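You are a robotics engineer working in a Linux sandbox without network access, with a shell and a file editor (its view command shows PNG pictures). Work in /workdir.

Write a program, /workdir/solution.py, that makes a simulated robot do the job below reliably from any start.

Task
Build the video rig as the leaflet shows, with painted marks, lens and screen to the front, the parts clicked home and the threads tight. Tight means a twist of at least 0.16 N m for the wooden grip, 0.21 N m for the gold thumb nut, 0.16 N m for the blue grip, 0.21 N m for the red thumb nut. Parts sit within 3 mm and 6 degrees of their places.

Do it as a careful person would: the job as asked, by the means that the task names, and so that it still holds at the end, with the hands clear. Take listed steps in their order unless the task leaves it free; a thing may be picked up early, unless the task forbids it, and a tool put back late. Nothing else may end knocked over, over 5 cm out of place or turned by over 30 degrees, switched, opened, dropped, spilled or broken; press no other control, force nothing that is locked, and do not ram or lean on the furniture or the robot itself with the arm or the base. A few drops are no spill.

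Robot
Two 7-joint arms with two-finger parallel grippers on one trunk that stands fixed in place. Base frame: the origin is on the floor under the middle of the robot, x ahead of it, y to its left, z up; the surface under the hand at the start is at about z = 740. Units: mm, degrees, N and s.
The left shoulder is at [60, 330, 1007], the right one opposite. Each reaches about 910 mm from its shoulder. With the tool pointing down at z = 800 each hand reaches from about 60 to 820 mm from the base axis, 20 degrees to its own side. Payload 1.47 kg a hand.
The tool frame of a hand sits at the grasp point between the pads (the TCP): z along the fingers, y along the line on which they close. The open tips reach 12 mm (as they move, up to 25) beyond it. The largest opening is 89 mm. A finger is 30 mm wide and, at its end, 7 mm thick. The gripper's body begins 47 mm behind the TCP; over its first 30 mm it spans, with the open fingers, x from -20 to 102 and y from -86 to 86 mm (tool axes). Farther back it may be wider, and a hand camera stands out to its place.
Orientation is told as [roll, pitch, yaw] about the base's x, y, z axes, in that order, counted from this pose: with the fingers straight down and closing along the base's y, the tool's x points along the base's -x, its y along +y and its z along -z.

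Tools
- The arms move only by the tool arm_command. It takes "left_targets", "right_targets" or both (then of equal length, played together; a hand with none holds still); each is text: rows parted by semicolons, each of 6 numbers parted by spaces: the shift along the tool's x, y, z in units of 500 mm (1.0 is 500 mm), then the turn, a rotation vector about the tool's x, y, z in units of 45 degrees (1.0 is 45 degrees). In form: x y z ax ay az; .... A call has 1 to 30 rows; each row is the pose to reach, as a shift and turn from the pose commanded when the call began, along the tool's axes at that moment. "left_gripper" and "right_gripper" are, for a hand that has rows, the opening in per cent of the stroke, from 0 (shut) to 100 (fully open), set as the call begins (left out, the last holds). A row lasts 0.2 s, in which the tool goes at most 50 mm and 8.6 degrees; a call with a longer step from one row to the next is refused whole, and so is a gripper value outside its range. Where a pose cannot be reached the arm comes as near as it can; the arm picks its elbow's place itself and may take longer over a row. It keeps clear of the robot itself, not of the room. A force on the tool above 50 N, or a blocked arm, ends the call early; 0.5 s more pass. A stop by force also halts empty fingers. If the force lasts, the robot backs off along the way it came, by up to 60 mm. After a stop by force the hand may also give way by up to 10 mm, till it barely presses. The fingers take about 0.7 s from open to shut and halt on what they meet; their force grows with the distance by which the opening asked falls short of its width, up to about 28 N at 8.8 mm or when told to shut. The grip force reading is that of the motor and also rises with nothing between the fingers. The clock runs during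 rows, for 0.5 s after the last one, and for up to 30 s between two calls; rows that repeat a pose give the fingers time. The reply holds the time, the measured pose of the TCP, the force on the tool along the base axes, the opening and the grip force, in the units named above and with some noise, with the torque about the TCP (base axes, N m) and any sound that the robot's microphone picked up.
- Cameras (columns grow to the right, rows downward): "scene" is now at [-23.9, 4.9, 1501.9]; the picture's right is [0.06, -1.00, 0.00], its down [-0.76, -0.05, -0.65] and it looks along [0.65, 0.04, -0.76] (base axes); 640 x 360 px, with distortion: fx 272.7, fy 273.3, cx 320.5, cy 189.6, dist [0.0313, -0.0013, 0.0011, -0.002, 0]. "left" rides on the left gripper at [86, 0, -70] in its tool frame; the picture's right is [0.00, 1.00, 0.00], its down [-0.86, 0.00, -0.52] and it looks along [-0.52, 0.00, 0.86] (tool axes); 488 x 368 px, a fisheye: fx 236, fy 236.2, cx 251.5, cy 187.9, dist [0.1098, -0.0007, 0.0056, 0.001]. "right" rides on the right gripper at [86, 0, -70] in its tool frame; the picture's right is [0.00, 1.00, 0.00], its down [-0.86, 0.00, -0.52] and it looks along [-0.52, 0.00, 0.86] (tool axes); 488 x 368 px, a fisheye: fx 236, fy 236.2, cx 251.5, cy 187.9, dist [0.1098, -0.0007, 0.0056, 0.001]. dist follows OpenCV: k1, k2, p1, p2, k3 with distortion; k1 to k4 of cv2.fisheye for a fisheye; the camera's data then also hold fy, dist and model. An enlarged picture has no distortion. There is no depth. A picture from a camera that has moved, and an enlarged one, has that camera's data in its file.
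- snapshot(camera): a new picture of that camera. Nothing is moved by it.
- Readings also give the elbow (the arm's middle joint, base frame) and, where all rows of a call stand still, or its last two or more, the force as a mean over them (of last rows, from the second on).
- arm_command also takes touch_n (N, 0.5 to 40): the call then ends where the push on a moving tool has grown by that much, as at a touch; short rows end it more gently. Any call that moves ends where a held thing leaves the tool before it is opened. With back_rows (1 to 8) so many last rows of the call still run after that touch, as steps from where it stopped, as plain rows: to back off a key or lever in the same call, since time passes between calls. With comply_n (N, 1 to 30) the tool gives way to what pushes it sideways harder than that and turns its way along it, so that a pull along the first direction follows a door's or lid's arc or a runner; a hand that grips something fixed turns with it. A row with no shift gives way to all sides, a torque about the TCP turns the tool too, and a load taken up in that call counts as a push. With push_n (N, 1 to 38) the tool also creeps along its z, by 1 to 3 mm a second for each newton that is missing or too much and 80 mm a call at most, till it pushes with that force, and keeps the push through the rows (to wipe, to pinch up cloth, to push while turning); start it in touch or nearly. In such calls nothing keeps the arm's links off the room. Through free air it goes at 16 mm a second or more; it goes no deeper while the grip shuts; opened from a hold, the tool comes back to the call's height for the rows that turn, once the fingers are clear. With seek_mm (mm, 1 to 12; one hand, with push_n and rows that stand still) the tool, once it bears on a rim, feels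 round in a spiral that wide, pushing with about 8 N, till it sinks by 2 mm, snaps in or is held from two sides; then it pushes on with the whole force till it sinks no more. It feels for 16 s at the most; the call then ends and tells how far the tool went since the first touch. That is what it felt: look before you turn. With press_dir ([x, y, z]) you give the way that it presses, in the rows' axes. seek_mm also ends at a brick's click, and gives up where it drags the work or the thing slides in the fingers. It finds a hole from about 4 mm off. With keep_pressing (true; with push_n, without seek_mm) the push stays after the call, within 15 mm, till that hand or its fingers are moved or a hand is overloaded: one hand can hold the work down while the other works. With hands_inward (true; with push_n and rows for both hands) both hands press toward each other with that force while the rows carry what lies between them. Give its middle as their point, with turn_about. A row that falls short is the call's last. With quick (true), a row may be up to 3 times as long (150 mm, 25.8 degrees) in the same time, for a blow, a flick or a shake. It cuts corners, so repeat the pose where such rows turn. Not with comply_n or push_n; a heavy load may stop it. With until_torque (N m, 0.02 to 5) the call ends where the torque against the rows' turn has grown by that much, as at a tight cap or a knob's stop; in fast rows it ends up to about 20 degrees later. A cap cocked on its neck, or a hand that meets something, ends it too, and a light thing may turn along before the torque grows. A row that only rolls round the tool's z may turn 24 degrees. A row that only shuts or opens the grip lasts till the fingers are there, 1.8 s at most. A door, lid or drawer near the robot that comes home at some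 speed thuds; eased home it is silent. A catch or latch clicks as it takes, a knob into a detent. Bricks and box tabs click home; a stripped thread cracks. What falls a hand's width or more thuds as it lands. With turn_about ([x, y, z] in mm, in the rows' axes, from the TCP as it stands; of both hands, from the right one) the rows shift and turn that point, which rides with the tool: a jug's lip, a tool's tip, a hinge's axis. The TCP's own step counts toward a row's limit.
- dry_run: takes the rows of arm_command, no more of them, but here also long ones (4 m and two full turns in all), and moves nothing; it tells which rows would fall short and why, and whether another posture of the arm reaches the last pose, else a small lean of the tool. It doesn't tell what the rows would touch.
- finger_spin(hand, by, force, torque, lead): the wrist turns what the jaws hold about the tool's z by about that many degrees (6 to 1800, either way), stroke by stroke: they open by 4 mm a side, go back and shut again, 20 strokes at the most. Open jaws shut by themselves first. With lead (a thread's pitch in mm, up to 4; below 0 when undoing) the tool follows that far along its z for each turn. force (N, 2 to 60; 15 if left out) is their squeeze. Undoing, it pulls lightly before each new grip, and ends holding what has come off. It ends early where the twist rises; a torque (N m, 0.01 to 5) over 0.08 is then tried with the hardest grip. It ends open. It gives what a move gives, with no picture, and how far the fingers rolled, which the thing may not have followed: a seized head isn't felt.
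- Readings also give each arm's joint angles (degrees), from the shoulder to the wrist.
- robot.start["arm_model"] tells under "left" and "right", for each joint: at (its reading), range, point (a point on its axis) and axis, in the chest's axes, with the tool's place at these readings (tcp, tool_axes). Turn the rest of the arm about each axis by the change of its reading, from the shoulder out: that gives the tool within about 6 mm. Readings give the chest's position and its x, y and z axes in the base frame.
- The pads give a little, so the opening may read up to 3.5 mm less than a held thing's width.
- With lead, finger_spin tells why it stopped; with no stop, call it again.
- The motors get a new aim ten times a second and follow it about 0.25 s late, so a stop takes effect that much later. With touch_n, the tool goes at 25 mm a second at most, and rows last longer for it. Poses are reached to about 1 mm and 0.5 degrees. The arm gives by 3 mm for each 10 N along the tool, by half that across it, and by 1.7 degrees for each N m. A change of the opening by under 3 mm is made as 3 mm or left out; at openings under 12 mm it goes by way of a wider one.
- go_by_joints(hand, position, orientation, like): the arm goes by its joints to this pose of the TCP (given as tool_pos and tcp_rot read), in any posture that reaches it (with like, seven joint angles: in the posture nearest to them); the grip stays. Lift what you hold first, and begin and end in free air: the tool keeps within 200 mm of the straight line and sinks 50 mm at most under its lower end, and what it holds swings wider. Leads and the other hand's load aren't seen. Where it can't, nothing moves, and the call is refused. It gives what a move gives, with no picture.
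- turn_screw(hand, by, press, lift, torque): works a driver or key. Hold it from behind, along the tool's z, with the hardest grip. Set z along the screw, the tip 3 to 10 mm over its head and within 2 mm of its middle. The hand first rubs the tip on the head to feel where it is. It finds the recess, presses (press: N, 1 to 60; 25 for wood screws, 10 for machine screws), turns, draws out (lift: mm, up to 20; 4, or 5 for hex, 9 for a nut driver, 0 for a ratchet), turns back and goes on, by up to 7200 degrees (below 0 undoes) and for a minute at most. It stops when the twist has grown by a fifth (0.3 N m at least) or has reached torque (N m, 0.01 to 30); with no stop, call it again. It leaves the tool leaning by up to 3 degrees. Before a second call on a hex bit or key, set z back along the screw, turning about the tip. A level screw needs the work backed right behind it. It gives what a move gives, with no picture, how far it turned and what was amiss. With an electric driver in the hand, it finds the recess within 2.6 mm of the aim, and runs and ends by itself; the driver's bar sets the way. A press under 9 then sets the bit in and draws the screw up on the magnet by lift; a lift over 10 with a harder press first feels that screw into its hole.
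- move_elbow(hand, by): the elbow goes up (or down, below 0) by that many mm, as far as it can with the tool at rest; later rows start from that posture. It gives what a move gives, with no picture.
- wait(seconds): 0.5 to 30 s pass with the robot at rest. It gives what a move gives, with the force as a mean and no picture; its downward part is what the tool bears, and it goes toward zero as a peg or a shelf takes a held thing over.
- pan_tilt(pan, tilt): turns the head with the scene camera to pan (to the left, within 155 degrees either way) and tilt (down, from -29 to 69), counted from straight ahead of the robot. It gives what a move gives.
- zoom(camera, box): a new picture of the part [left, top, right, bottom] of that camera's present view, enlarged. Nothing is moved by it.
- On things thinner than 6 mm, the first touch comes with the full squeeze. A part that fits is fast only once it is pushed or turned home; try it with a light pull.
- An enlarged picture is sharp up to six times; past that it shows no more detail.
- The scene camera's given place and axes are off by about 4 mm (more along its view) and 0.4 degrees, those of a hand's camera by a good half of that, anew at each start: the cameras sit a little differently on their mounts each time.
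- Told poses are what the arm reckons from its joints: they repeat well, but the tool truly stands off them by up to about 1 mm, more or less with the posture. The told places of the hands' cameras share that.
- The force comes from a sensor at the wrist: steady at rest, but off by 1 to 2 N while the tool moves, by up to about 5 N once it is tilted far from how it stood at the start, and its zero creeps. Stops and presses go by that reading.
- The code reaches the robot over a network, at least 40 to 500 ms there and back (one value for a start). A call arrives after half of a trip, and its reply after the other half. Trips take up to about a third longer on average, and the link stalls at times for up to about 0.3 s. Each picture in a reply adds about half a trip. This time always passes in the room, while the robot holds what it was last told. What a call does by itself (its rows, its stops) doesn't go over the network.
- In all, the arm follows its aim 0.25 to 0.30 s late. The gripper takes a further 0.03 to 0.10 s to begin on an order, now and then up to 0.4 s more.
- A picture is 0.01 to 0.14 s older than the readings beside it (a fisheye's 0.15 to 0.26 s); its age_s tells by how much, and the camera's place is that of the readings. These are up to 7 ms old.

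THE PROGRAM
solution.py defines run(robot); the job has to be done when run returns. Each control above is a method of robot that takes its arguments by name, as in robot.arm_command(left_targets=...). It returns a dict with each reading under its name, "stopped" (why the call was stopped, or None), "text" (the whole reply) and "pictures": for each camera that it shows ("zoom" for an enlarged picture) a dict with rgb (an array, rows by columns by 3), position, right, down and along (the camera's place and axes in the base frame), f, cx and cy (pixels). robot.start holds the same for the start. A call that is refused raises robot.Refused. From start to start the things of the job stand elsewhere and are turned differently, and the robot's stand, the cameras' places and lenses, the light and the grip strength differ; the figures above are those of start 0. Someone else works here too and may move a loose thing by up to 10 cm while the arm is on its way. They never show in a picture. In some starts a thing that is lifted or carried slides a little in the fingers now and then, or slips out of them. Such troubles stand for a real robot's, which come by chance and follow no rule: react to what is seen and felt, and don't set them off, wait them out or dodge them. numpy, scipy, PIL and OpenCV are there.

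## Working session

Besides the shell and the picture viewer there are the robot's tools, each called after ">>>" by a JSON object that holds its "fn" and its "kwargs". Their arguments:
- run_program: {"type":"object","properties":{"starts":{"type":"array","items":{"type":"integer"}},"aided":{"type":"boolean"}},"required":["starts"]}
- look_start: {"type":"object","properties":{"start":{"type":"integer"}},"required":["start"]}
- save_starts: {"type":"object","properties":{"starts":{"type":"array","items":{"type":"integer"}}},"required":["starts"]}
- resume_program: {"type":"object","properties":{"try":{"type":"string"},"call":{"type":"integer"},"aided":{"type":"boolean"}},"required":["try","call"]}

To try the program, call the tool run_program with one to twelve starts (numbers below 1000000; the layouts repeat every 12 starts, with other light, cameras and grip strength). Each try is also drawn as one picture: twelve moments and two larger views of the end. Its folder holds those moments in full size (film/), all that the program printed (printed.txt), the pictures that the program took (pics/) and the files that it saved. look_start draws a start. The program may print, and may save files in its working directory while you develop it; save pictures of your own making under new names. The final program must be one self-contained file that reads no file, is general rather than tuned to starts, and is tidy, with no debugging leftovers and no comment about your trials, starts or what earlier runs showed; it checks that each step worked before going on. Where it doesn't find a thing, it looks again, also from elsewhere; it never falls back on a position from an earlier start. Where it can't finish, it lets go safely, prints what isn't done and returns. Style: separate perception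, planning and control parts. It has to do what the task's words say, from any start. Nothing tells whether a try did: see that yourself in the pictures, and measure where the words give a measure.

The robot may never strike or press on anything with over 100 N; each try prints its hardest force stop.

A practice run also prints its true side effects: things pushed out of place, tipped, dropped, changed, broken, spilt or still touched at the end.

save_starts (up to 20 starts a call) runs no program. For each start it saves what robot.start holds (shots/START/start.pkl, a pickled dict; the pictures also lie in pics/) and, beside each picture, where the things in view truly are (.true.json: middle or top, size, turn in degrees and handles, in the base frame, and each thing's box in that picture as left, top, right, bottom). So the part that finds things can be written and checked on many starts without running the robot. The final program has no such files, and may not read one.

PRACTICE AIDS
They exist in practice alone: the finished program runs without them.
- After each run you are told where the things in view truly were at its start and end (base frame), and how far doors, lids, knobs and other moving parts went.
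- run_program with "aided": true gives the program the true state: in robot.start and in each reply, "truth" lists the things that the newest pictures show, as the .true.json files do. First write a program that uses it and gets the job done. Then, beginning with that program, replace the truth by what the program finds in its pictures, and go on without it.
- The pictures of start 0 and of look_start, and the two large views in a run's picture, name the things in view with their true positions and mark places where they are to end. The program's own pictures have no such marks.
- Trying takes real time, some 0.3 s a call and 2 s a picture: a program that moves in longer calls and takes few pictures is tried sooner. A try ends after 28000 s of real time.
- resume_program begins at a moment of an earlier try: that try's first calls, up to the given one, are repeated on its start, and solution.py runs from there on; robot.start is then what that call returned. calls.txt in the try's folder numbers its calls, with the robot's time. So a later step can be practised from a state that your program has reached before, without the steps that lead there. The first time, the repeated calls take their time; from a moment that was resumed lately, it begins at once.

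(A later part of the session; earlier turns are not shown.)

```bash
cd /workdir; cat src/a_common.py
```

```text
"""Builds the video rig of the leaflet with two arms.

The file has five parts: geometry and part models, perception, planning, control, and the job itself.
Units are mm, N and degrees; a pose is a 4 x 4 matrix. Every part's own frame is the base frame as the
part sits in the finished rig: the front is -x, and z = 0 is its lowest face.
"""
import itertools
import os
from dataclasses import dataclass, field
from functools import cached_property, lru_cache

os.environ.setdefault("OPENBLAS_NUM_THREADS", "1")

import cv2
import numpy as np
from scipy.spatial import ConvexHull
from scipy.spatial.transform import Rotation

cv2.setNumThreads(1)

X, Y, Z = np.eye(3)
HANDS = ("left", "right")


class Trouble(Exception):
    """A step did not work out; the caller may look again and retry."""


# ======================================================================================================
# Geometry
# ======================================================================================================

def unit(v):
    v = np.asarray(v, float)
    return v / np.maximum(np.linalg.norm(v, axis=-1, keepdims=True), 1e-12)


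def rot(vector):
    """Rotation matrices from rotation vectors in degrees."""
    return Rotation.from_rotvec(np.array(vector, float), degrees=True).as_matrix()


def rotvec(R):
    return Rotation.from_matrix(R).as_rotvec(degrees=True)


def pose(p=(0, 0, 0), R=np.eye(3)):
    p, R = np.asarray(p, float), np.asarray(R, float)
    T = np.zeros(np.broadcast_shapes(p.shape[:-1], R.shape[:-2]) + (4, 4))
    T[..., :3, :3], T[..., :3, 3], T[..., 3, 3] = R, p, 1
    return T


def inv(T):
    R = np.swapaxes(T[..., :3, :3], -1, -2)
    return pose(-(R @ T[..., :3, 3:])[..., 0], R)


def apply(T, points):
    return np.asarray(points) @ np.swapaxes(T[..., :3, :3], -1, -2) + (T[:3, 3] if T.ndim == 2 else T[..., None, :3, 3])


def shifted(T, by):
    return pose(by) @ T


def turned(T, vector, about):
    """The pose turned by a rotation vector (base axes) about a point."""
    R = rot(vector)
    return pose(about - (R @ np.asarray(about)[..., None])[..., 0], R) @ T


def gap(A, B):
    """Distance and angle between two poses."""
    cosine = (np.einsum("...ij,...ij", A[..., :3, :3], B[..., :3, :3]) - 1) / 2
    return np.linalg.norm(A[..., :3, 3] - B[..., :3, 3], axis=-1), np.degrees(np.arccos(np.clip(cosine, -1, 1)))


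def angle(a, b):
    return np.degrees(np.arccos(np.clip(np.sum(unit(a) * unit(b), -1), -1, 1)))


def aligning(a, b):
    """The smallest rotation vector that takes direction a to direction b."""
    axis = np.cross(unit(a), unit(b))
    if np.linalg.norm(axis) < 1e-6:
        axis = np.cross(a, np.eye(3)[np.argmin(np.abs(a))])
    return unit(axis) * angle(a, b)


def between(A, B, shares):
    shares = np.asarray(shares, float)[:, None]
    return pose(A[:3, 3] + shares * (B[:3, 3] - A[:3, 3]), A[:3, :3] @ rot(shares * rotvec(A[:3, :3].T @ B[:3, :3])))


def frame_along(direction):
    """A rotation whose z is the direction."""
    return rot(aligning(Z, direction))


def sphere(count):
    """Evenly spread directions."""
    k = np.arange(count) + 0.5
    z, a = 1 - 2 * k / count, k * np.pi * (3 - 5 ** 0.5)
    return np.c_[np.sqrt(1 - z * z) * np.cos(a), np.sqrt(1 - z * z) * np.sin(a), z]


def thinned(items, count):
    return items[np.linspace(0, len(items) - 1, count).astype(int)]


def box(xs, ys, zs, colour):
    return [(np.array(list(itertools.product(xs, ys, zs)), float), colour)]


def span(size, middle=0.0):
    return middle - size / 2, middle + size / 2


def barrel(axis, middle, rings, colour, sides=24):
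    """A convex body of revolution; rings are (place along the axis, radius)."""
    a = np.arange(sides) * 2 * np.pi / sides
    points = [np.insert(np.c_[np.cos(a), np.sin(a)] * r + middle, axis, s, axis=1) for s, r in rings]
    return [(np.vstack(points), colour)]


def socket(xs, ys, zs, hole_x, hole_y, chamfer, colour):
    """Four walls round a rectangular hole with a chamfered mouth."""
    walls = []
    corners = [(0, 0), (0, 1), (1, 1), (1, 0)]
    for pair in zip(corners, corners[1:] + corners[:1]):
        points = []
        for i, j in pair:
            wide = hole_x[i] + chamfer * (2 * i - 1), hole_y[j] + chamfer * (2 * j - 1)
            points += [(xs[i], ys[j], zs[0]), (xs[i], ys[j], zs[1]), (*wide, zs[1]),
                       (hole_x[i], hole_y[j], zs[1] - chamfer), (hole_x[i], hole_y[j], zs[0])]
        walls.append((np.array(points, float), colour))
    return walls


class Shape:
    """A union of convex pieces. A flat piece is a painted patch; the colour None stands for any."""

    def __init__(self, pieces):
        flat = [np.linalg.svd(v - v.mean(0), compute_uv=False)[2] < 1e-6 for v, _ in pieces]
        self.pieces = [pieces[i] for i in np.argsort(flat, kind="stable")]
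        self.solids = len(pieces) - sum(flat)
        self.colours = [c for _, c in self.pieces]
        self.vertices = np.vstack([v for v, _ in self.pieces[:self.solids]])
        self.low, self.high = self.vertices.min(0), self.vertices.max(0)
        self.middle = (self.low + self.high) / 2
        self.radius = np.linalg.norm(self.vertices - self.middle, axis=1).max()
        planes, edges = [], []
        for index, (v, _) in enumerate(self.pieces):
            own_planes, own_edges = self._hull(v) if index < self.solids else self._patch(v)
            planes.append(own_planes)
            edges += [(v[a], v[b], index, m, n) for a, b, m, n in own_edges]
        self.planes = np.vstack(planes).astype(np.float32)
        self.starts = np.cumsum([0] + [len(p) for p in planes])
        self._sample_edges(edges, max(1.2, self.radius / 80))

    @staticmethod
    def _hull(v):
        hull = ConvexHull(v)
        normals = hull.equations[:, :3]
        edges = []
        for i, j in zip(*np.nonzero(hull.neighbors > np.arange(len(normals))[:, None])):
            other = hull.neighbors[i, j]
            if normals[i] @ normals[other] < 0.9995:
                edges.append((*np.delete(hull.simplices[i], j), normals[i], normals[other]))
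        return hull.equations[np.unique(hull.equations.round(3) + 0.0, axis=0, return_index=True)[1]], edges

    @staticmethod
    def _patch(v):
        axes = np.linalg.svd(v - v.mean(0))[2]
        hull = ConvexHull(v @ axes[:2].T)
        level = v[0] @ axes[2]
        planes = np.vstack([np.c_[hull.equations[:, :2] @ axes[:2], hull.equations[:, 2]],
                            [*axes[2], -level - 0.1], [*-axes[2], level - 0.1]])
        return planes, [(a, b, axes[2], -axes[2]) for a, b in hull.simplices]

    def _sample_edges(self, edges, pitch):
        """Keeps points on the creases, on the borders of colours and on the facets of round faces."""
        a, b, piece, m, n = (np.array(column) for column in zip(*edges))
        length = np.linalg.norm(b - a, axis=1)
        counts = np.maximum(1, np.round(length / pitch)).astype(int)
        k = np.repeat(np.arange(len(a)), counts)
        share = np.concatenate([(np.arange(c) + 0.5) / c for c in counts])
        points, along, piece, m, n = a[k] + share[:, None] * (b - a)[k], unit(b - a)[k], piece[k], m[k], n[k]
        across = np.cross(along, m)
        inside = np.array([self.depths(points + 0.25 * (np.cos(t) * m + np.sin(t) * across)) < 1e-3
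                           for t in (np.arange(16) + 0.5) * np.pi / 8])
        filled = inside.any(2).sum(0)
        colours = np.array([str(c) for c in self.colours])
        two_tone = (inside.any(0) & (colours[:self.solids] != colours[piece][:, None])).any(1)
        crease = np.sum(m * n, 1) < 0.85
        sharp = crease & ((np.abs(filled - 8) > 1) | two_tone) | (piece >= self.solids)
        keep = (filled < 15) & (sharp | ~crease & (filled <= 8))
        self.edge_points, self.edge_along, self.edge_length = points[keep], along[keep], (length / counts)[k][keep]
        self.edge_faces, self.edge_sharp = np.stack([m, n], 1)[keep], sharp[keep]

    def depths(self, points):
        """How far each point is outside each solid piece (a lower bound; negative inside)."""
        planes = self.planes[:self.starts[self.solids]]
        heights = np.asarray(points, np.float32) @ planes[:, :3].T + planes[:, 3]
        return np.maximum.reduceat(heights, self.starts[:self.solids], axis=1)

    def distance(self, points):
        return self.depths(points).min(1)

    def cast(self, origins, directions, painted=False):
        """Where each ray enters each piece; inf if it misses."""
        count = len(self.pieces) if painted else self.solids
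        planes, starts = self.planes[:self.starts[count]], self.starts[:count]
        heights = np.atleast_2d(origins).astype(np.float32) @ planes[:, :3].T + planes[:, 3]
        slopes = np.atleast_2d(directions).astype(np.float32) @ planes[:, :3].T
        slopes[slopes == 0] = 1e-9
        t = -heights / slopes
        entry = np.maximum.reduceat(np.where(slopes < 0, t, np.float32(-np.inf)), starts, axis=1)
        leave = np.minimum.reduceat(np.where(slopes > 0, t, np.float32(np.inf)), starts, axis=1)
        return np.where((entry < leave) & (leave > 0), entry, np.inf)

    def scan(self, R, pitch, painted=False):
        """A depth map, seen against the z of R: its two scales, the heights (nan if empty), the pieces hit."""
        corners = self.vertices @ R
        low, high = corners.min(0), corners.max(0)
        us, vs = (np.linspace(a + 0.2, b - 0.2, int((b - a) / pitch) + 2) for a, b in zip(low[:2], high[:2]))
        origins = np.array(list(itertools.product(us, vs, [high[2] + 1]))) @ R.T
        entry = np.vstack([self.cast(chunk, -R[:, 2], painted) for chunk in np.array_split(origins, len(origins) // 2000 + 1)])
        heights = np.where(np.isfinite(entry.min(1)), high[2] + 1 - entry.min(1), np.nan)
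        return us, vs, heights.reshape(len(us), -1), entry.argmin(1).reshape(len(us), -1)

    def surface(self, R, pitch, painted=False):
        """The points seen against the z of R, the piece of each and the area that each stands for."""
        us, vs, heights, piece = self.scan(R, pitch, painted)
        i, j = np.nonzero(np.isfinite(heights))
        area = (us[-1] - us[0]) * (vs[-1] - vs[0]) / heights.size
        return np.c_[us[i], vs[j], heights[i, j]] @ R.T, piece[i, j], area

    @cached_property
    def skin(self):
        """Points all over the outside, for checking clearances."""
        sides = [self.surface(frame_along(d), 3.5)[0] for d in (X, -X, Y, -Y, Z, -Z)]
        points = np.vstack([self.vertices, self.edge_points[self.edge_sharp][::2]] + sides)
        return points[np.sort(np.unique(np.floor(points / 1.5), axis=0, return_index=True)[1])]

    def hides(self, points, eye):
        """Which points this shape hides from the eye."""
        rays = unit(eye - points)
        offset = self.middle - points
        ahead = np.sum(offset * rays, 1)
        near = (np.sum(offset ** 2, 1) - ahead ** 2 < self.radius ** 2) & (ahead > -self.radius)
        hidden = np.zeros(len(points), bool)
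        if near.any():
            entry = self.cast(points[near] + 0.6 * rays[near], rays[near]).min(1)
            hidden[near] = entry < np.linalg.norm(eye - points[near], axis=1)
        return hidden

    def visible_edges(self, eye, most=500):
        """Indices of edge samples that make a line in a picture from the eye, and the length of each."""
        facing = np.einsum("nkj,nj->nk", self.edge_faces, eye - self.edge_points) > 0
        index = np.nonzero(np.where(self.edge_sharp, facing.any(1), facing[:, 0] != facing[:, 1]))[0]
        step = len(index) // most + 1
        index = index[::step]
        index = index[~self.hides(self.edge_points[index] + 0.1 * self.edge_faces[index].sum(1), eye)]
        return index, self.edge_length[index] * step
```

```bash
cd /workdir; cat src/b_parts.py
```

```text
# ======================================================================================================
# The kit
# ======================================================================================================

STUD_X, STUD_Y, SHOE_Y = 45.0, 98.0, 161.0
PLATE_SIZE = (170.0, 240.0, 12.0)
MAT_THICKNESS = 8.0


def disc(axis, middle, place, radius, colour, sides=24):
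    return barrel(axis, middle, [(place, radius)], colour, sides)


def shoe(x, y, zs, outer, colour):
    return socket(span(outer, x), span(outer, y), zs, span(15, x), span(15, y), 0.0, colour)


def foot(height):
    return box(span(13.6), span(13.6), (0, height), None)


def plate_model():
    pieces = box(span(PLATE_SIZE[0]), span(PLATE_SIZE[1]), (0, PLATE_SIZE[2]), "steel")
    for x, depth, width in ((-50, 53.2, 77.2), (45, 43.2, 57.2)):
        pieces += socket(span(depth + 8, x), span(width + 8), (12, 17), span(depth, x), span(width), 0.0, "black")
    for side in (1, -1):
        pieces += barrel(2, (STUD_X, side * STUD_Y), [(12, 3), (25, 3)], None, 12)
        for x, y in itertools.product(range(-70, 70, 15), (60, 75, 90, 105)):
            if y < 80 or x < 15:
                pieces += disc(2, (x, side * y), 12.2, 2.5, "black", 8)
    return pieces


def holder_model():
    pieces = box(span(51.5), span(75.8), (0, 8), "black") + box((-25.75, -22.5), span(55.8), (8, 15.6), "yellow")
    for side in (1, -1):
        pieces += box(span(51.5), (side * 32.5, side * 37.9), (8, 77.5), "black")
        for rib in ((-25.75, -20.5), (-14.5, -3), (3, 14.5), (20.5, 25.75)):
            pieces += box(rib, (side * 27.9, side * 32.5), (8, 77.5), "black")
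    return pieces


def release_model():
    return (box(span(41.6), span(55.6), (0, 13.7), "red") + box(span(13.8), span(19.6), (13.7, 18.6), None)
            + box([-21.2], span(16), (6, 11), "white")
            + box(span(34), (15, 25), [13.9], "black") + box(span(34), (-25, -15), [13.9], "black"))


def camera_model():
    depth = span(39.8)
    prism = np.vstack([box((-22.8, 20.8), span(36.8), [65], None)[0][0], box((-17, 20.8), span(27.4), [79.7], None)[0][0]])
    return (box(depth, span(111.7), (0, 4), "black") + box(depth, span(111.7), (4, 30), "white")
            + socket(depth, (0, 55.85), (30, 65), span(16, 4), span(31, 37), 0.0, "white")
            + socket(depth, (-55.85, 0), (30, 65), span(3.4, 4), span(24.8, -38), 0.0, "white")
            + [(prism, "white")] + shoe(1, 0, (79.7, 85.3), 19.5, None)
            + barrel(0, (0, 34.4), [(-19.9, 25), (-61.5, 25)], "black")
            + barrel(2, (-22, 43), [(1, 9), (4, 12), (55, 12), (61, 7)], "black", 16)
            + box([20.1], span(76), (12, 58), None))


def card_model(size, colour):
    return box(span(size[0]), span(size[1]), (0, size[2]), colour)


def tabbed_model(size, tab, colour):
    return card_model(size, colour) + box(span(size[0]), span(tab[0]), (size[2], tab[1]), colour)


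def filter_model(colour):
    glass = disc(0, (0, 39.6), -2.5, 25.3, None) + disc(0, (0, 39.6), 2.5, 25.3, None)
    return tabbed_model((4.8, 63.6, 73.4), (25.5, 91.4), colour) + glass


def hood_model():
    a = np.arange(32) * np.pi / 16
    c, s = np.cos(a), np.sin(a)
    mouth = 36 * (np.abs(c) ** 3.6 + np.abs(s) ** 3.6) ** (-1 / 3.6)
    flare = np.vstack([np.c_[0 * a - 12, 25.7 * c, 39.8 + 25.7 * s], np.c_[0 * a - 38, mouth * c, 39.8 + mouth * s]])
    return (tabbed_model((4.8, 63.6, 73.5), (25.5, 85.5), "black") + [(flare, "black")]
            + barrel(0, (0, 39.8), [(-12, 25.7), (-2.4, 25.7)], "black") + disc(0, (0, 39.8), 2.5, 23.3, None))


def level_model():
    return (box(span(20.6), span(20.6), (6, 21.7), "lime") + box(span(13.6), span(13.6), (0, 6), None)
            + disc(2, (0, 0), 21.8, 6.1, None, 16))


def grip_model(colour):
    return (barrel(2, (0, 0), [(0, 12.3), (17, 12.3)], None)
            + barrel(2, (0, 0), [(17, 12.8), (28, 14.9), (108, 14.9), (119, 13)], colour)
            + barrel(2, (0, 0), [(119, 12.5), (125, 12.5)], None) + barrel(2, (0, 0), [(125, 3), (146, 3)], None, 12))


def bar_model():
    pieces = box(span(28), span(360), (0, 9.6), "steel")
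    for y in (-SHOE_Y, 0, SHOE_Y):
        pieces += shoe(0, y, (9.6, 22.5), 22, "black")
    for side in (1, -1):
        marks = (side * 21, side * 75.5)
        pieces += disc(2, (0, side * STUD_Y), 9.7, 5, None, 16) + box((-14, -6.3), marks, [9.7], "red")
        pieces += box([-14.1], marks, (1, 9.6), "red")
    return pieces


def nut_model(colour):
    return (barrel(2, (0, 0), [(4, 14.7), (14.7, 14.7)], colour) + barrel(2, (0, 0), [(0, 10), (4, 10)], colour)
            + disc(2, (0, 0), 14.8, 4.3, None, 16) + disc(2, (0, 0), -0.1, 4.3, None, 16))


def mount_model():
    return (socket(span(58), span(30.5), (21.8, 28.4), span(51), span(23), 0.0, "red") + foot(18.3)
            + box(span(58), span(30.5), (18.3, 21.8), "red") + box([-29.3], span(16), (20.5, 26), "white"))


def light_model():
    pieces = (socket(span(33.5), span(75.4), (30, 67.6), span(15.7, 4), span(41), 0.0, "grey") + foot(18.4)
              + box(span(33.5), span(75.4), (18.4, 30), "grey") + box((-25.3, -16.75), span(75.4), (18.4, 21.2), "grey")
              + box([-17], span(61), (22, 63), "leds"))
    for side in (1, -1):
        pieces += box((-22.2, -16.75), (side * 33.6, side * 37.7), (21.2, 67.6), "grey")
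        pieces += box((-25.3, -22.2), (side * 30, side * 37.7), (21.2, 67.6), "grey")
    return pieces


def monitor_model():
    return box(span(15.8), span(86.3), (18.6, 74.8), "grey") + box([-8.1], span(78), (24, 70.3), "screen") + foot(18.6)


def mic_model():
    axis = (0, 16.9)
    return (box(span(49), span(20.5), (0, 25.4), "metal") + barrel(0, axis, [(24.5, 10.4), (50.7, 10.4)], "metal")
            + barrel(0, axis, [(-33.5, 7), (-24.5, 7)], "black") + box(span(10.2, 9.3), span(6.4), [25.7], "black")
            + barrel(0, axis, [(-63.1, 7), (-61, 11.4), (-56, 14.9), (-37, 14.9), (-33.5, 11.3)], "grey"))


def stand_model(depth, width, height):
    return socket(span(depth), span(width), (0, height), span(depth - 12), span(width - 12), 0.0, "wood")


@dataclass(eq=False)
class Part:
    """A kind of thing, and how it goes into the rig."""
    name: str
    model: list
    parent: str = None
    seat: tuple = (0, 0, 0)     # its place in the parent's frame
    entry: float = 0.0          # how far it goes into or over its parent
    joint: str = "click"        # "click", "thread" or "lay"
    turns: int = 1              # in how many turns about z it looks the same
    press: tuple = ()           # points on its top where it can be pressed home
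    mark: tuple = None          # the box of the mark on its front, its colour, and the share that the colour covers
    tight: float = 0.0          # the twist that its thread needs
    travel: float = 0.0         # how far its thread draws it down

    @cached_property
    def shape(self):
        return Shape(self.model)

    @cached_property
    def bulk(self):
        """Its centre of mass and a guess of its weight."""
        axes = [np.linspace(a, b, 25)[1::2] for a, b in zip(self.shape.low, self.shape.high)]
        grid = np.array(list(itertools.product(*axes)))
        inside = self.shape.distance(grid) < 0
        return grid[inside].mean(0), inside.mean() * np.prod(self.shape.high - self.shape.low) * 1e-5

    @cached_property
    def spins(self):
        """The turns that leave it as it is."""
        return pose(R=rot(np.outer(np.arange(self.turns) * 360 / self.turns, Z)))

    @cached_property
    def faces(self):
        """The ways in which it can lie: its downward direction, and the lean in degrees that topples it."""
        vertices, centre = self.shape.vertices, self.bulk[0]
        found = []
        for *down, offset in np.unique(ConvexHull(vertices).equations.round(4) + 0.0, axis=0):
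            R = frame_along(down)
            base = (vertices[vertices @ down + offset > -0.3] - centre) @ R
            room = -ConvexHull(base[:, :2], qhull_options="QJ").equations[:, 2].max()
            found.append((np.array(down), np.degrees(np.arctan2(room, base[:, 2].max()))))
        faces = []
        for down, lean in sorted(found, key=lambda face: -face[1]):
            if lean > 2 and all(angle(self.spins[:, :3, :3] @ down, other).min() > 14 for other, _ in faces):
                faces.append((down, lean))
        return faces


def label(size, colour):
    return ([-size[0] / 2], span(size[1] * 0.6), (size[2] - 16, size[2] - 6)), colour, 0.15


ORANGE, TEAL, CARD = (14.6, 29.7, 43.7), (14.4, 39.5, 47.5), (2.1, 23.8, 31.7)
ROUND = 24
PLATE = Part("base plate", plate_model())
KIT = [
    Part("filter holder", holder_model(), "base plate", (-50, 0, 13), 4,
         press=[(0, 0, 8)], mark=(([-25.75], span(50), (9, 14.5)), "yellow", 0.9)),
    Part("release plate", release_model(), "base plate", (45, 0, 13), 4,
         press=[(0, 0, 19)], mark=(([-21.2], span(13), (7, 10)), "white", 0.9)),
    Part("camera", camera_model(), "release plate", (0, 0, 14), 5, press=[(1, 0, 86)]),
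    Part("orange battery", card_model(ORANGE, "orange"), "camera", (4, 37, 31), 34,
         press=[(0, 0, 44)], mark=label(ORANGE, "black")),
    Part("bubble level", level_model(), "camera", (1, 0, 80), 6, turns=4, press=[(0, 0, 22)]),
    Part("memory card", card_model(CARD, "blue"), "camera", (4, -38, 43), 22,
         press=[(0, 0, 32)], mark=label(CARD, "white")),
    Part("purple filter", filter_model("purple"), "filter holder", (17.5, 0, 8), 70, turns=2, press=[(0, 0, 92)]),
    Part("yellow filter", filter_model("yellow"), "filter holder", (0, 0, 8), 70, turns=2, press=[(0, 0, 92)]),
    Part("lens hood", hood_model(), "filter holder", (-17.5, 0, 8), 70, press=[(0, 0, 86)]),
    Part("wooden grip", grip_model("brown"), "base plate", (STUD_X, STUD_Y, 12), 13, "thread", ROUND, tight=0.16, travel=6),
    Part("blue grip", grip_model("blue"), "base plate", (STUD_X, -STUD_Y, 12), 13, "thread", ROUND, tight=0.16, travel=6),
    Part("top bar", bar_model(), "base plate", (STUD_X, 0, 137), 21, "lay",
         mark=(((-13, -7.5), (25, 72), [9.7]), "red", 0.9)),
    Part("gold thumb nut", nut_model("gold"), "top bar", (0, STUD_Y, 10), 11, "thread", ROUND, tight=0.21, travel=6),
    Part("red thumb nut", nut_model("red"), "top bar", (0, -STUD_Y, 10), 11, "thread", ROUND, tight=0.21, travel=6),
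    Part("mic mount", mount_model(), "top bar", (0, SHOE_Y, 10), 13,
         press=[(0, 0, 22)], mark=(([-29.3], span(12), (21.5, 25)), "white", 0.9)),
    Part("LED light", light_model(), "top bar", (0, 0, 10), 13, press=[(0, 0, 68)]),
    Part("monitor", monitor_model(), "top bar", (0, -SHOE_Y, 10), 13,
         press=[(0, 0, 75)], mark=(([-8.1], span(70), (28, 66)), "screen", 0.9)),
    Part("diffuser", tabbed_model((3.9, 65.4, 45), (23.5, 61.5), "white"), "LED light", (-19.5, 0, 21.2), 46,
         turns=2, press=[(0, 0, 62)]),
    Part("teal battery", card_model(TEAL, "teal"), "LED light", (4, 0, 32), 36,
         press=[(0, 0, 48)], mark=label(TEAL, "white")),
    Part("microphone", mic_model(), "mic mount", (0, 0, 21.8), 6.6, press=[(0, 0, 26)]),
]
PARTS = {part.name: part for part in [PLATE] + KIT}
STANDS = [Part("stand", stand_model(18.4, 77.6, 15.2), turns=2), Part("stand", stand_model(14.7, 36.2, 11.3), turns=2),
          Part("stand", stand_model(27, 27, 11.2), turns=4)]
```

```bash
cd /workdir; cat src/c_robot.py; cat src/d_perception.py
```

```text
# ======================================================================================================
# The robot's build
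# ======================================================================================================

DOWN = np.diag([-1.0, 1.0, -1.0])       # the tool's axes at roll, pitch and yaw 0
SIDE = {"left": 1, "right": -1}
STROKE = 89.0
ARM_LENGTH, HAND_LENGTH, WRIST_OFFSET = 648.8, 247.0, 76.0
HAND_CAMERA = pose((86, 0, -70), np.array([[0, 1, 0], [-0.8555, 0, -0.5178], [-0.5178, 0, 0.8555]]).T)


def shoulder(hand):
    return np.array([60.0, 330.0 * SIDE[hand], 1007.0])


def upright_tool(position, yaw):
    """The tool pointing straight down."""
    return pose(position, rot(np.multiply.outer(yaw, Z)) @ DOWN)


def lean(T):
    return angle(T[..., :3, 2], -Z)


def posture(hand, T):
    """For tool poses: how much farther the arm could stretch, the roll of its last joint, and its wrist."""
    away = np.einsum("...ji,...j", T[..., :3, :3], T[..., :3, 3] - shoulder(hand))
    radial = np.hypot(away[..., 0], away[..., 1])
    slack = ARM_LENGTH - np.hypot(away[..., 2] - HAND_LENGTH, radial - WRIST_OFFSET)
    local = -WRIST_OFFSET * unit(away * [1, 1, 0]) - HAND_LENGTH * Z
    wrist = T[..., :3, 3] + np.einsum("...ij,...j", T[..., :3, :3], local)
    return slack, np.degrees(np.arctan2(away[..., 1], away[..., 0])), wrist


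def reaches(hand, T, slack=12.0, roll=152.0):
    spare, turn, wrist = posture(hand, T)
    return (spare > slack) & (spare < 400) & (np.abs(turn) < roll) & (wrist[..., 2] > 880) & (lean(T) < 66)


def fingertip(opening):
    """How far the fingertips reach beyond the tool's origin."""
    return 25.3 - 55 * (1 - np.sqrt(1 - ((np.minimum(opening, STROKE) / 2 - 9) / 55) ** 2))


def finger_boxes(opening):
    """The fingers and the palm as boxes (low and high corner) in the half y > 0 of the tool's frame."""
    tip, half, knee = fingertip(opening), opening / 2, 51 + 0.42 * opening
    return np.array([[(-15, half, tip - 40), (15, half + 6.5, tip)],
                     [(-7.5, half, tip - 40), (7.5, half + 12.5, tip - 12)],
                     [(-14, half + 1.5, tip - 60), (14, half + 16, tip - 38)],
                     [(-14, -1, -62), (14, half + 2, tip - 58)],
                     [(-8, half + 12, -90), (8, (half + 16 + knee) / 2, tip - 48)],
                     [(-8, half + 12, -90), (8, knee, -32 - 0.3 * opening)],
                     [(-22, -1, -150), (22, 52, -45)]])


def hand_boxes(opening):
    """The whole hand with its camera and flange."""
    return np.vstack([finger_boxes(opening),
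                      [[(-37, -1, -150), (37, 52, -75)], [(-57, -1, -118), (-30, 22, -80)], [(70, -1, -100), (112, 15, -60)],
                       [(30, -1, -122), (86, 15, -85)], [(-42, -1, -290), (42, 42, -150)]]])


# ======================================================================================================
# Perception: pictures, and fitting models to their edges
# ======================================================================================================

def corners(boxes):
    """The eight corners of each box."""
    pick = np.array(list(itertools.product((0, 1), repeat=3)))
    return boxes[:, pick, np.arange(3)]


class Picture:
    """An enlarged picture, with the convex bodies of the robot that may stand in its way."""

    def __init__(self, shot, camera, mount, robot_bodies):
        axes = Rotation.from_matrix(np.c_[shot["right"], shot["down"], shot["along"]]).as_matrix()
        self.camera, self.rgb, self.f, self.centre = camera, shot["rgb"], shot["f"], np.array([shot["cx"], shot["cy"]])
        self.size = np.array(self.rgb.shape[1::-1])
        self.told = pose(shot["position"], axes)
        self.pose = self.told @ mount
        self.free = ~self.outline(robot_bodies, 1.5)

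    @property
    def eye(self):
        return self.pose[:3, 3]

    def project(self, points):
        """The pixel of each point, and the size of a pixel there."""
        q = (points - self.eye) @ self.pose[:3, :3]
        depth = np.maximum(q[..., 2], 5.0)
        return q[..., :2] / depth[..., None] * self.f + self.centre, depth / self.f

    def inside(self, pixels, border=0):
        return ((pixels >= border) & (pixels <= self.size - 1 - border)).all(-1)

    def shows(self, points, border=3):
        pixels = self.project(points)[0]
        at = np.clip(np.round(pixels), 0, self.size - 1).astype(int)
        return self.inside(pixels, border) & self.free[at[..., 1], at[..., 0]]

    def outline(self, bodies, margin=0.0):
        """The mask of convex bodies given by their corners."""
        mask = np.zeros(self.rgb.shape[:2], np.uint8)
        for points in bodies:
            pixels, grain = self.project(points)
            if grain.max() * self.f > 10:
                hull = cv2.convexHull(np.round(np.clip(pixels, -2e4, 2e4)).astype(np.int32))
                cv2.fillConvexPoly(mask, hull, 1)
                cv2.polylines(mask, [hull], True, 1, int(min(2 * margin / grain.mean(), 20)) + 1)
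        return mask > 0

    @cached_property
    def smooth(self):
        return cv2.GaussianBlur(np.sqrt(self.rgb.astype(np.float32)), (0, 0), 0.8)

    def nearest_edges(self, pixels, normals, reach):
        """The offset along each normal to the likeliest edge within reach, and that edge's strength (0 to 1)."""
        steps = np.arange(-reach - 2, reach + 3, dtype=float)
        tangents = normals[:, ::-1] * [-1, 1]
        profile = 0
        for aside in (-1.5, 0, 1.5):
            grid = (pixels[:, None] + steps[:, None] * normals[:, None] + aside * tangents[:, None]).astype(np.float32)
            profile = profile + cv2.remap(self.smooth, grid, None, cv2.INTER_LINEAR, borderMode=cv2.BORDER_REPLICATE) / 3
        slope = np.linalg.norm(profile[:, 2:] - profile[:, :-2], axis=2)
        steps, middle = steps[2:-2], slope[:, 1:-1]
        peaks = (middle >= slope[:, 2:]) & (middle > slope[:, :-2])
        merit = peaks * np.minimum(middle, 1.5) * np.exp(-0.5 * (steps / (0.6 * reach)) ** 2)
        i, j = np.arange(len(pixels)), merit.argmax(1)
        a, b, c = slope[i, j], slope[i, j + 1], slope[i, j + 2]
        offsets = steps[j] + np.clip(0.5 * (a - c) / np.minimum(a - 2 * b + c, -1e-6), -1, 1)
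        return offsets, np.clip((b - 0.2) / 0.5, 0, 1) * (merit.max(1) > 0)


@dataclass(eq=False)
class Thing:
    part: Part
    pose: np.ndarray

    @property
    def middle(self):
        return apply(self.pose, self.part.shape.middle)

    @property
    def skin(self):
        return apply(self.pose, self.part.shape.skin)

    @property
    def bodies(self):
        shape = self.part.shape
        return [apply(self.pose, v) for v, _ in shape.pieces[:shape.solids]]

    def hides(self, points, eye):
        back = inv(self.pose)
        return self.part.shape.hides(apply(back, points), apply(back, eye))


def unhidden(points, eye, things):
    seen = np.ones(len(points), bool)
    if len(points):
        middle = points.mean(0)
        ray, spread = unit(eye - middle), np.linalg.norm(points - middle, axis=1).max()
        for thing in things:
            offset, room = thing.middle - middle, spread + thing.part.shape.radius
            if offset @ ray > -room and np.linalg.norm(np.cross(offset, ray)) < room:
                seen[seen] = ~thing.hides(points[seen], eye)
    return seen


class Guess:
    """Things that move as one, with how far off they may be: three shifts and three turns in the given frame."""

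    def __init__(self, things, spread, frame=None):
        self.things = [Thing(thing.part, thing.pose) for thing in things]
        self.spread = np.array(spread, float)
        self.frame = pose(things[0].middle) if frame is None else frame
        self.moved = np.zeros(6)
        self.doubt = self.spread        # what is left of the spread after a fit
        self.support = 0.0              # the share of its lines that the pictures show
        self.seen = 0.0                 # the length of its lines that were in view

    @property
    def pose(self):
        return self.things[0].pose

    def motion(self, steps):
        return self.frame @ pose(steps[..., :3], rot(steps[..., 3:])) @ inv(self.frame)

    def move(self, step):
        self.moved = self.moved + step
        for thing in self.things:
            thing.pose = self.motion(step) @ thing.pose


def levers(frame, points, normals):
    """How far shifts and turns of a frame move points along normals."""
    return np.c_[normals @ frame[:3, :3], np.radians(np.cross(points - frame[:3, 3], normals)) @ frame[:3, :3]]


def model_lines(thing, picture, others):
    """The points, directions and lengths of the lines that a thing should show in a picture."""
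    shape = thing.part.shape
    pixel, grain = picture.project(thing.middle)
    if not picture.inside(pixel, -1.3 * shape.radius / grain):
        return np.zeros((0, 3)), np.zeros((0, 3)), np.zeros(0)
    index, lengths = shape.visible_edges(apply(inv(thing.pose), picture.eye), 900 if shape.radius > 100 else 400)
    points, along = apply(thing.pose, shape.edge_points[index]), shape.edge_along[index] @ thing.pose[:3, :3].T
    keep = picture.shows(points)
    keep[keep] = unhidden(points[keep], picture.eye, others)
    lengths = lengths * np.linalg.norm(np.cross(unit(points - picture.eye), along), axis=1)
    return points[keep], along[keep], lengths[keep]


def fit_edges(guesses, pictures, others=(), reaches=(3, 2, 1.3, 0.8), sway=None, mounts=None):
    """Moves the guesses till their lines lie on the pictures' edges.

    Each picture may sway by so many mm. With mounts (camera: pose), these errors of the cameras are fitted, too.
    """
    cameras = list(mounts or ())
    sway = [0.4] * len(pictures) if sway is None else sway
    spread = np.concatenate([g.spread for g in guesses] + [[3, 3, 3, 0.4, 0.4, 0.4]] * len(cameras) + [np.repeat(sway, 2)])
    first_camera, first_sway = 6 * len(guesses), 6 * len(guesses) + 6 * len(cameras)
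    total = np.concatenate([g.moved for g in guesses] + [np.zeros(len(spread) - first_camera)])
    things = [thing for guess in guesses for thing in guess.things]
    lines = {}
    for turn, reach in enumerate(reaches):
        rows, misses, weights, owners, lengths, strengths, grains = [], [], [], [], [], [], []
        for (g, guess), (p, picture) in itertools.product(enumerate(guesses), enumerate(pictures)):
            for thing in guess.things:
                if turn % 2 == 0:
                    points, along, length = model_lines(thing, picture, [t for t in things if t is not thing] + list(others))
                    lines[thing, p] = apply(inv(thing.pose), points), along @ thing.pose[:3, :3], length
                points, along, length = lines[thing, p]
                if not len(points):
                    continue
                points, along = apply(thing.pose, points), along @ thing.pose[:3, :3].T
                normals = unit(np.cross(points - picture.eye, along))
                flat = normals @ picture.pose[:3, :2]
                pixels, grain = picture.project(points)
                own_sway = slice(first_sway + 2 * p, first_sway + 2 * p + 2)
                offsets, strength = picture.nearest_edges(pixels + total[own_sway] / grain[:, None], unit(flat),
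                                                          max(2, int(np.ceil(reach / grain.mean()))))
                row = np.zeros((len(points), len(spread)))
                row[:, 6 * g:6 * g + 6], row[:, own_sway] = levers(guess.frame, points, normals), flat
                if mounts:
                    c = first_camera + 6 * cameras.index(picture.camera)
                    row[:, c:c + 6] = -levers(picture.pose, points, normals)
                for store, value in ((rows, row), (misses, offsets * grain * np.linalg.norm(flat, axis=1)),
                                     (weights, strength * length / 10 / (0.22 + 0.25 * grain) ** 2), (grains, grain),
                                     (owners, np.full(len(points), g)), (lengths, length), (strengths, strength)):
                    store.append(value)
        if not rows:
            return
        rows, misses, weights, owners, lengths, strengths, grains = map(
            np.concatenate, (rows, misses, weights, owners, lengths, strengths, grains))
        step = np.zeros(len(spread))
        for _ in range(6):
            robust = weights / (1 + ((misses - rows @ step) / np.maximum(0.35 * reach, 0.4 * grains)) ** 2)
            normal = (rows.T * robust) @ rows + np.diag(spread ** -2.0)
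            step = np.linalg.solve(normal, rows.T @ (robust * misses) - total / spread ** 2)
        total += step
        doubt = np.sqrt(np.diag(np.linalg.inv(normal)))
        close = np.abs(misses - rows @ step) < 0.4 + 0.5 * grains
        for g, guess in enumerate(guesses):
            guess.move(step[6 * g:6 * g + 6])
            guess.doubt, guess.seen = doubt[6 * g:6 * g + 6], lengths[owners == g].sum()
            guess.support = (lengths * strengths * close)[owners == g].sum() / max(guess.seen, 1e-6)
        for c, camera in enumerate(cameras):
            change = step[first_camera + 6 * c:first_camera + 6 * c + 6]
            mounts[camera] = mounts[camera] @ pose(change[:3], rot(change[3:]))
        for picture in pictures if mounts else ():
            picture.pose = picture.told @ mounts[picture.camera]
```

```bash
cd /workdir; cat dd.py; echo ------; cat t1.py; echo ------; cat data1.py; cat build.py; ls runs
```

```text
from rig import *
import pickle,sheet,time,sys
np.set_printoptions(precision=2,suppress=True,linewidth=190)
def tool(l,h):return pose(l[h+'_tool_pos'],Rotation.from_euler('xyz',l[h+'_tcp_rot'],degrees=True).as_matrix()@DOWN)
def own(l,h):
    b=finger_boxes(l[h+'_gripper_width']);b[:,0,2]=np.maximum(b[:,0,2],-85);c=corners(b);return list(apply(tool(l,h),np.vstack([c,c*[1,-1,1]])))
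def load(s):
    d=pickle.load(open(f'/workdir/runs/012_start{s}/data.pkl','rb'));P=[]
    for x in d['shots'][1:]:
        p=Picture(x,x['cam'],np.eye(4),own(x['last'],x['cam']) if x['cam']!='scene' else []);p.tag=x['tag'];P.append(p)
    return P,{t['name']:t for t in d['truth']}
def draw(p,things,col=(255,0,255),im=None):
    im=p.rgb.copy() if im is None else im
    for t in things:
        pts=model_lines(t,p,[o for o in things if o is not t])[0]
        for a in np.round(p.project(pts)[0]).astype(int):im[a[1],a[0]]=col
    return im
def crop(p,t,things,size=300,pad=1.25):
    u,g=p.project(t.middle);r=t.part.shape.radius/g*pad+4;k=size/2/r
    M=np.array([[k,0,size/2-k*u[0]],[0,k,size/2-k*u[1]]]);im=cv2.warpAffine(p.rgb,M,(size,size),flags=cv2.INTER_CUBIC);im=(255*(im/255.)**.65).astype(np.uint8)
    for x in things:
        for a in np.round(p.project(model_lines(x,p,[o for o in things if o is not x])[0])[0]*k+M[:,2]).astype(int):
            if 0<=a.min() and a.max()<size:im[a[1],a[0]]=(255,0,255)
    return im[::-1,::-1] if p.pose[2,1]>0 else im
------
from dd import *
for s in range(12,24):
    P,T=load(s);c=T['rig base plate']['centre'];t=time.time()
    g=Guess([Thing(PLATE,pose([c[0]+1,c[1]-1,748]))],[5,5,3,.1,.1,1]);m={k:np.eye(4) for k in('left','right','scene')}
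    Q=[p for p in P if p.tag=='plate' or p.camera=='scene']
    fit_edges([g],Q,reaches=(7,7,5,4,3,2,1.3,1,.8),mounts=m,sway=[.3]*len(Q))
    print(s,g.pose[:3,3]-[c[0],c[1],748],rotvec(g.pose[:3,:3]),g.doubt[:3],'%.2f'%g.support,*[v[:3,3].round(1) for v in m.values()],'%.1f'%(time.time()-t))
    pickle.dump(m,open(f'v/mounts{s}.pkl','wb'))
sheet.sheet([draw(p,g.things) for p in Q[6:9]],'v/a.png',size=600,cols=3,g=1)
------
import sys; sys.path.insert(0,'/workdir')
from rig import *
import pickle
def run(robot):
    last=robot.start;shots=[]
    def rpy(T):return [float(x) for x in Rotation.from_matrix(T[:3,:3]@DOWN).as_euler('xyz',degrees=True)]
    def cur(h):return pose(last[h+'_tool_pos'],Rotation.from_euler('xyz',last[h+'_tcp_rot'],degrees=True).as_matrix()@DOWN)
    def goj(h,T):
        nonlocal last
        s=SIDE[h];a=T[:3,3]-shoulder(h);like=[-s*np.degrees(np.arctan2(a[1],a[0])),10,0,100,0,70,s*float(posture(h,T)[1])]
        last=robot.go_by_joints(hand=h,position=[float(x) for x in T[:3,3]],orientation=rpy(T),like=[float(x) for x in like]);print(h,last[h+'_joint angles'],np.round(like),last['t'])
    def shoot(cam,b,tag):
        r=robot.zoom(camera=cam,box=[int(x) for x in b]);shots.append(dict(r['pictures']['zoom'],cam=cam,tag=tag,last={k:v for k,v in last.items() if k not in('pictures','text','truth','arm_model')}))
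    def park(h):goj(h,upright_tool((300,620*SIDE[h],1060),180+50*SIDE[h]))
    for h in HANDS:park(h)
    last=robot.pan_tilt(pan=0,tilt=50);p=robot.snapshot(camera='scene');truth=p['truth'];p=p['pictures']['scene'];shots.append(dict(p,cam='scene',tag='whole'))
    C=pose(p['position'],np.c_[p['right'],p['down'],p['along']])
    q=apply(inv(C),np.array(list(itertools.product((330,900),(-540,580),(740,850)))));u=q[:,:2]/q[:,2:]*p['f']+[p['cx'],p['cy']]
    lo,hi=np.maximum(u.min(0),0),np.minimum(u.max(0),[640,360]);xs=np.linspace(lo[0],hi[0],4);ys=np.linspace(lo[1],hi[1],3)
    for i in range(3):
        for j in range(2):shoot('scene',[xs[i]-2,ys[j]-2,xs[i+1]+2,ys[j+1]+2],'head')
    b=[t for t in truth if t['name']=='rig base plate'][0]['centre'];b=np.array([b[0],b[1],760.])
    for h in HANDS:
        for x,tau in((520,10),(640,30)):
            R=rot(-tau*Y)@rot(180*Z)@DOWN;goj(h,pose(np.array([x,290*SIDE[h],1180])-R@HAND_CAMERA[:3,3],R))
            for x0 in(70,247):shoot(h,[x0,30,x0+186,216],'top')
        cands=[]
        for az,el,sp in itertools.product(range(0,360,20),(50,65,80,89),range(0,360,30)):
            d=rot(az*Z)@rot(el*Y)@X;R=frame_along(d)@rot(sp*Z)@rot(-12*X);T=pose(b-300*d,R)@inv(HAND_CAMERA)
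            if reaches(h,T,25,140) and lean(T)<45 and T[2,3]>935 and T[0,3]<700:cands.append(T)
        cands=np.array(cands);ch=[cands[np.argmin(lean(cands))]]
        for k in range(3):ch.append(cands[np.argmax(np.min([gap(cands,c)[1]+angle(cands[:,:3,2],c[:3,2]) for c in ch],0))])
        ch.sort(key=lambda T:posture(h,T)[1])
        for T in ch:
            goj(h,shifted(T,[-30,0,70]));A=cur(h);d=inv(A)@T
            rows=[np.r_[d[:3,3]*s/500,rotvec(d[:3,:3])*s/45] for s in(.33,.66,1,1)]
            last=robot.arm_command(**{h+'_targets':';'.join(' '.join('%.6f'%x for x in r) for r in rows)})
            shoot(h,[141,28,361,248],'plate')
            last=robot.arm_command(**{h+'_targets':';'.join(' '.join('%.6f'%x for x in -r) for r in rows)})
        park(h)
    pickle.dump(dict(shots=shots,truth=truth),open('data.pkl','wb'))
import glob,sys
def text(upto='z'):
    return ''.join(open(f).read() for f in sorted(glob.glob('/workdir/src/*.py')) if f.split('/')[-1][0]<=upto)
if __name__=='__main__':
    t=text();open('/workdir/rig.py','w').write(t)
    if len(sys.argv)>1:open('/workdir/solution.py','w').write(t)
    print(len(t.split('\n')),'lines')
002_start1
003_start0
004_start0
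005_start0
005_start1
005_start10
005_start11
005_start2
005_start3
005_start4
005_start5
005_start6
005_start7
005_start8
005_start9
006_start5
007_start2
008_start0
009_start0
010_start0
011_start0
012_start12
012_start13
012_start14
012_start15
012_start16
012_start17
012_start18
012_start19
012_start20
012_start21
012_start22
012_start23
```

View /workdir/v/a.png

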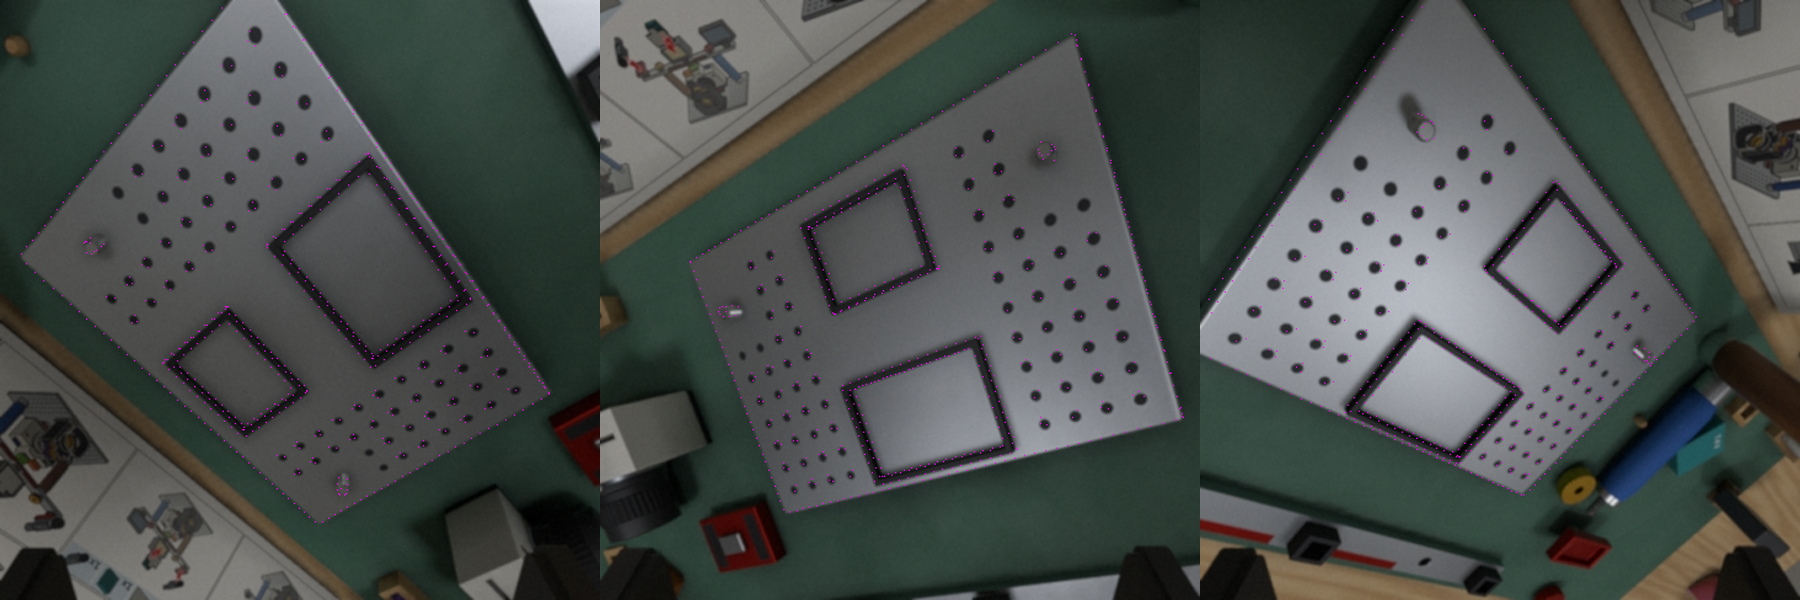

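```bash
cd /workdir; cat sheet.py; python3 build.py; python3 t1.py
```

```text
import pickle,numpy as np,cv2,sys
def upright(p):
    im=p['rgb']
    return im[::-1,::-1] if p['down'][2]>0 else im
def sheet(ims,out,cols=4,size=440,g=0.65,labels=None):
    o=[]
    for k,im in enumerate(ims):
        s=size/max(im.shape[:2]);im=cv2.resize(np.ascontiguousarray(im),None,fx=s,fy=s,interpolation=cv2.INTER_AREA if s<1 else cv2.INTER_CUBIC)
        c=np.zeros((size,size,3),np.uint8);c[:im.shape[0],:im.shape[1]]=(255*(im/255.)**g).astype(np.uint8)[:size,:size]
        if labels:cv2.putText(c,str(labels[k]),(4,16),0,.5,(255,255,0),1)
        o.append(c)
    while len(o)%cols:o.append(o[0]*0)
    cv2.imwrite(out,np.vstack([np.hstack(o[i:i+cols]) for i in range(0,len(o),cols)])[...,::-1])
if __name__=='__main__':
    S=pickle.load(open(sys.argv[1],'rb'));idx=[i for i,p in enumerate(S) if p['tag'] in sys.argv[3:]]
    sheet([upright(S[i]) for i in idx],sys.argv[2],labels=[f"{i} {S[i]['tag']}" for i in idx])
773 lines
12 [-0.04 -0.03  0.97] [ 0.04  0.5  -0.31] [0.11 0.08 0.25] 0.82 [ 2.8 -1.5  0.5] [ 0.2 -0.2 -7.9] [-3.1  3.2 -9.8] 0.4
13 [0.12 0.06 0.74] [-0.06  0.34 -0.04] [0.11 0.08 0.25] 0.80 [ 1.2  1.6 -2.7] [ 2.3 -3.1 -5. ] [ 0.1 -1.2 -1.3] 0.4
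14 [-1.47  0.15  0.95] [ 0.06  0.34 -0.11] [0.11 0.09 0.26] 0.79 [-1.6 -0.2  5.2] [-1.3  1.9 -6.7] [-0.8 -1.4 -3.8] 0.3
15 [ 0.65 -0.07  0.83] [-0.06  0.36  0.32] [0.1  0.09 0.25] 0.75 [-0.5 -2.   0.4] [ 1.7 -0.2 -2.5] [ 3.3 -8.8 -7. ] 0.3
16 [ 0.38 -0.98  0.92] [-0.23  0.48  0.31] [0.1  0.08 0.26] 0.82 [ 1.7 -1.3 -2.3] [-1.4 -2.1 -3.2] [  0.1   8.4 -10.3] 0.4
17 [-0.59  0.23  1.51] [ 0.03  0.44 -0.02] [0.11 0.08 0.26] 0.82 [ 1.5 -1.  -4. ] [ 1.2  0.9 -7.6] [-0.   6.2 -7.9] 0.3
18 [0.19 0.21 1.41] [ 0.07  0.36 -0.12] [0.11 0.08 0.26] 0.82 [-0.2 -1.2 -9.7] [-1.1  2.1 -3. ] [-2.5 -6.   5.4] 0.3
19 [-0.13  0.25  0.74] [0.01 0.35 0.02] [0.11 0.08 0.26] 0.81 [-0.2 -1.1 -2.6] [ 1.9  2.2 -7.3] [0.6 4.4 1.3] 0.3
20 [ 0.79 -0.26  0.28] [-0.03  0.35 -0.03] [0.1  0.08 0.26] 0.82 [0.6 0.9 0.1] [ 0.8  0.3 -2.9] [ 0.  -0.5 -4.1] 0.3
21 [-0.31 -0.52  1.56] [ 0.09  0.29 -0.13] [0.11 0.09 0.28] 0.74 [ 0.  -1.6  1.8] [ 0.2 -0.2 -8.5] [  4.1 -19.5   1.7] 0.4
22 [0.29 0.51 2.55] [ 0.17  0.36 -0.21] [0.11 0.08 0.26] 0.81 [-0.7  0.4 -2. ] [ 0.6  1.6 -2.6] [ 0.  -1.2 -1.3] 0.3
23 [0.43 0.71 1.  ] [ 0.11  0.55 -0.06] [0.1  0.08 0.26] 0.80 [ 1.6  0.5 -0.2] [ 2.6  0.7 -0.4] [ 2.4  1.  -4.8] 0.3
```

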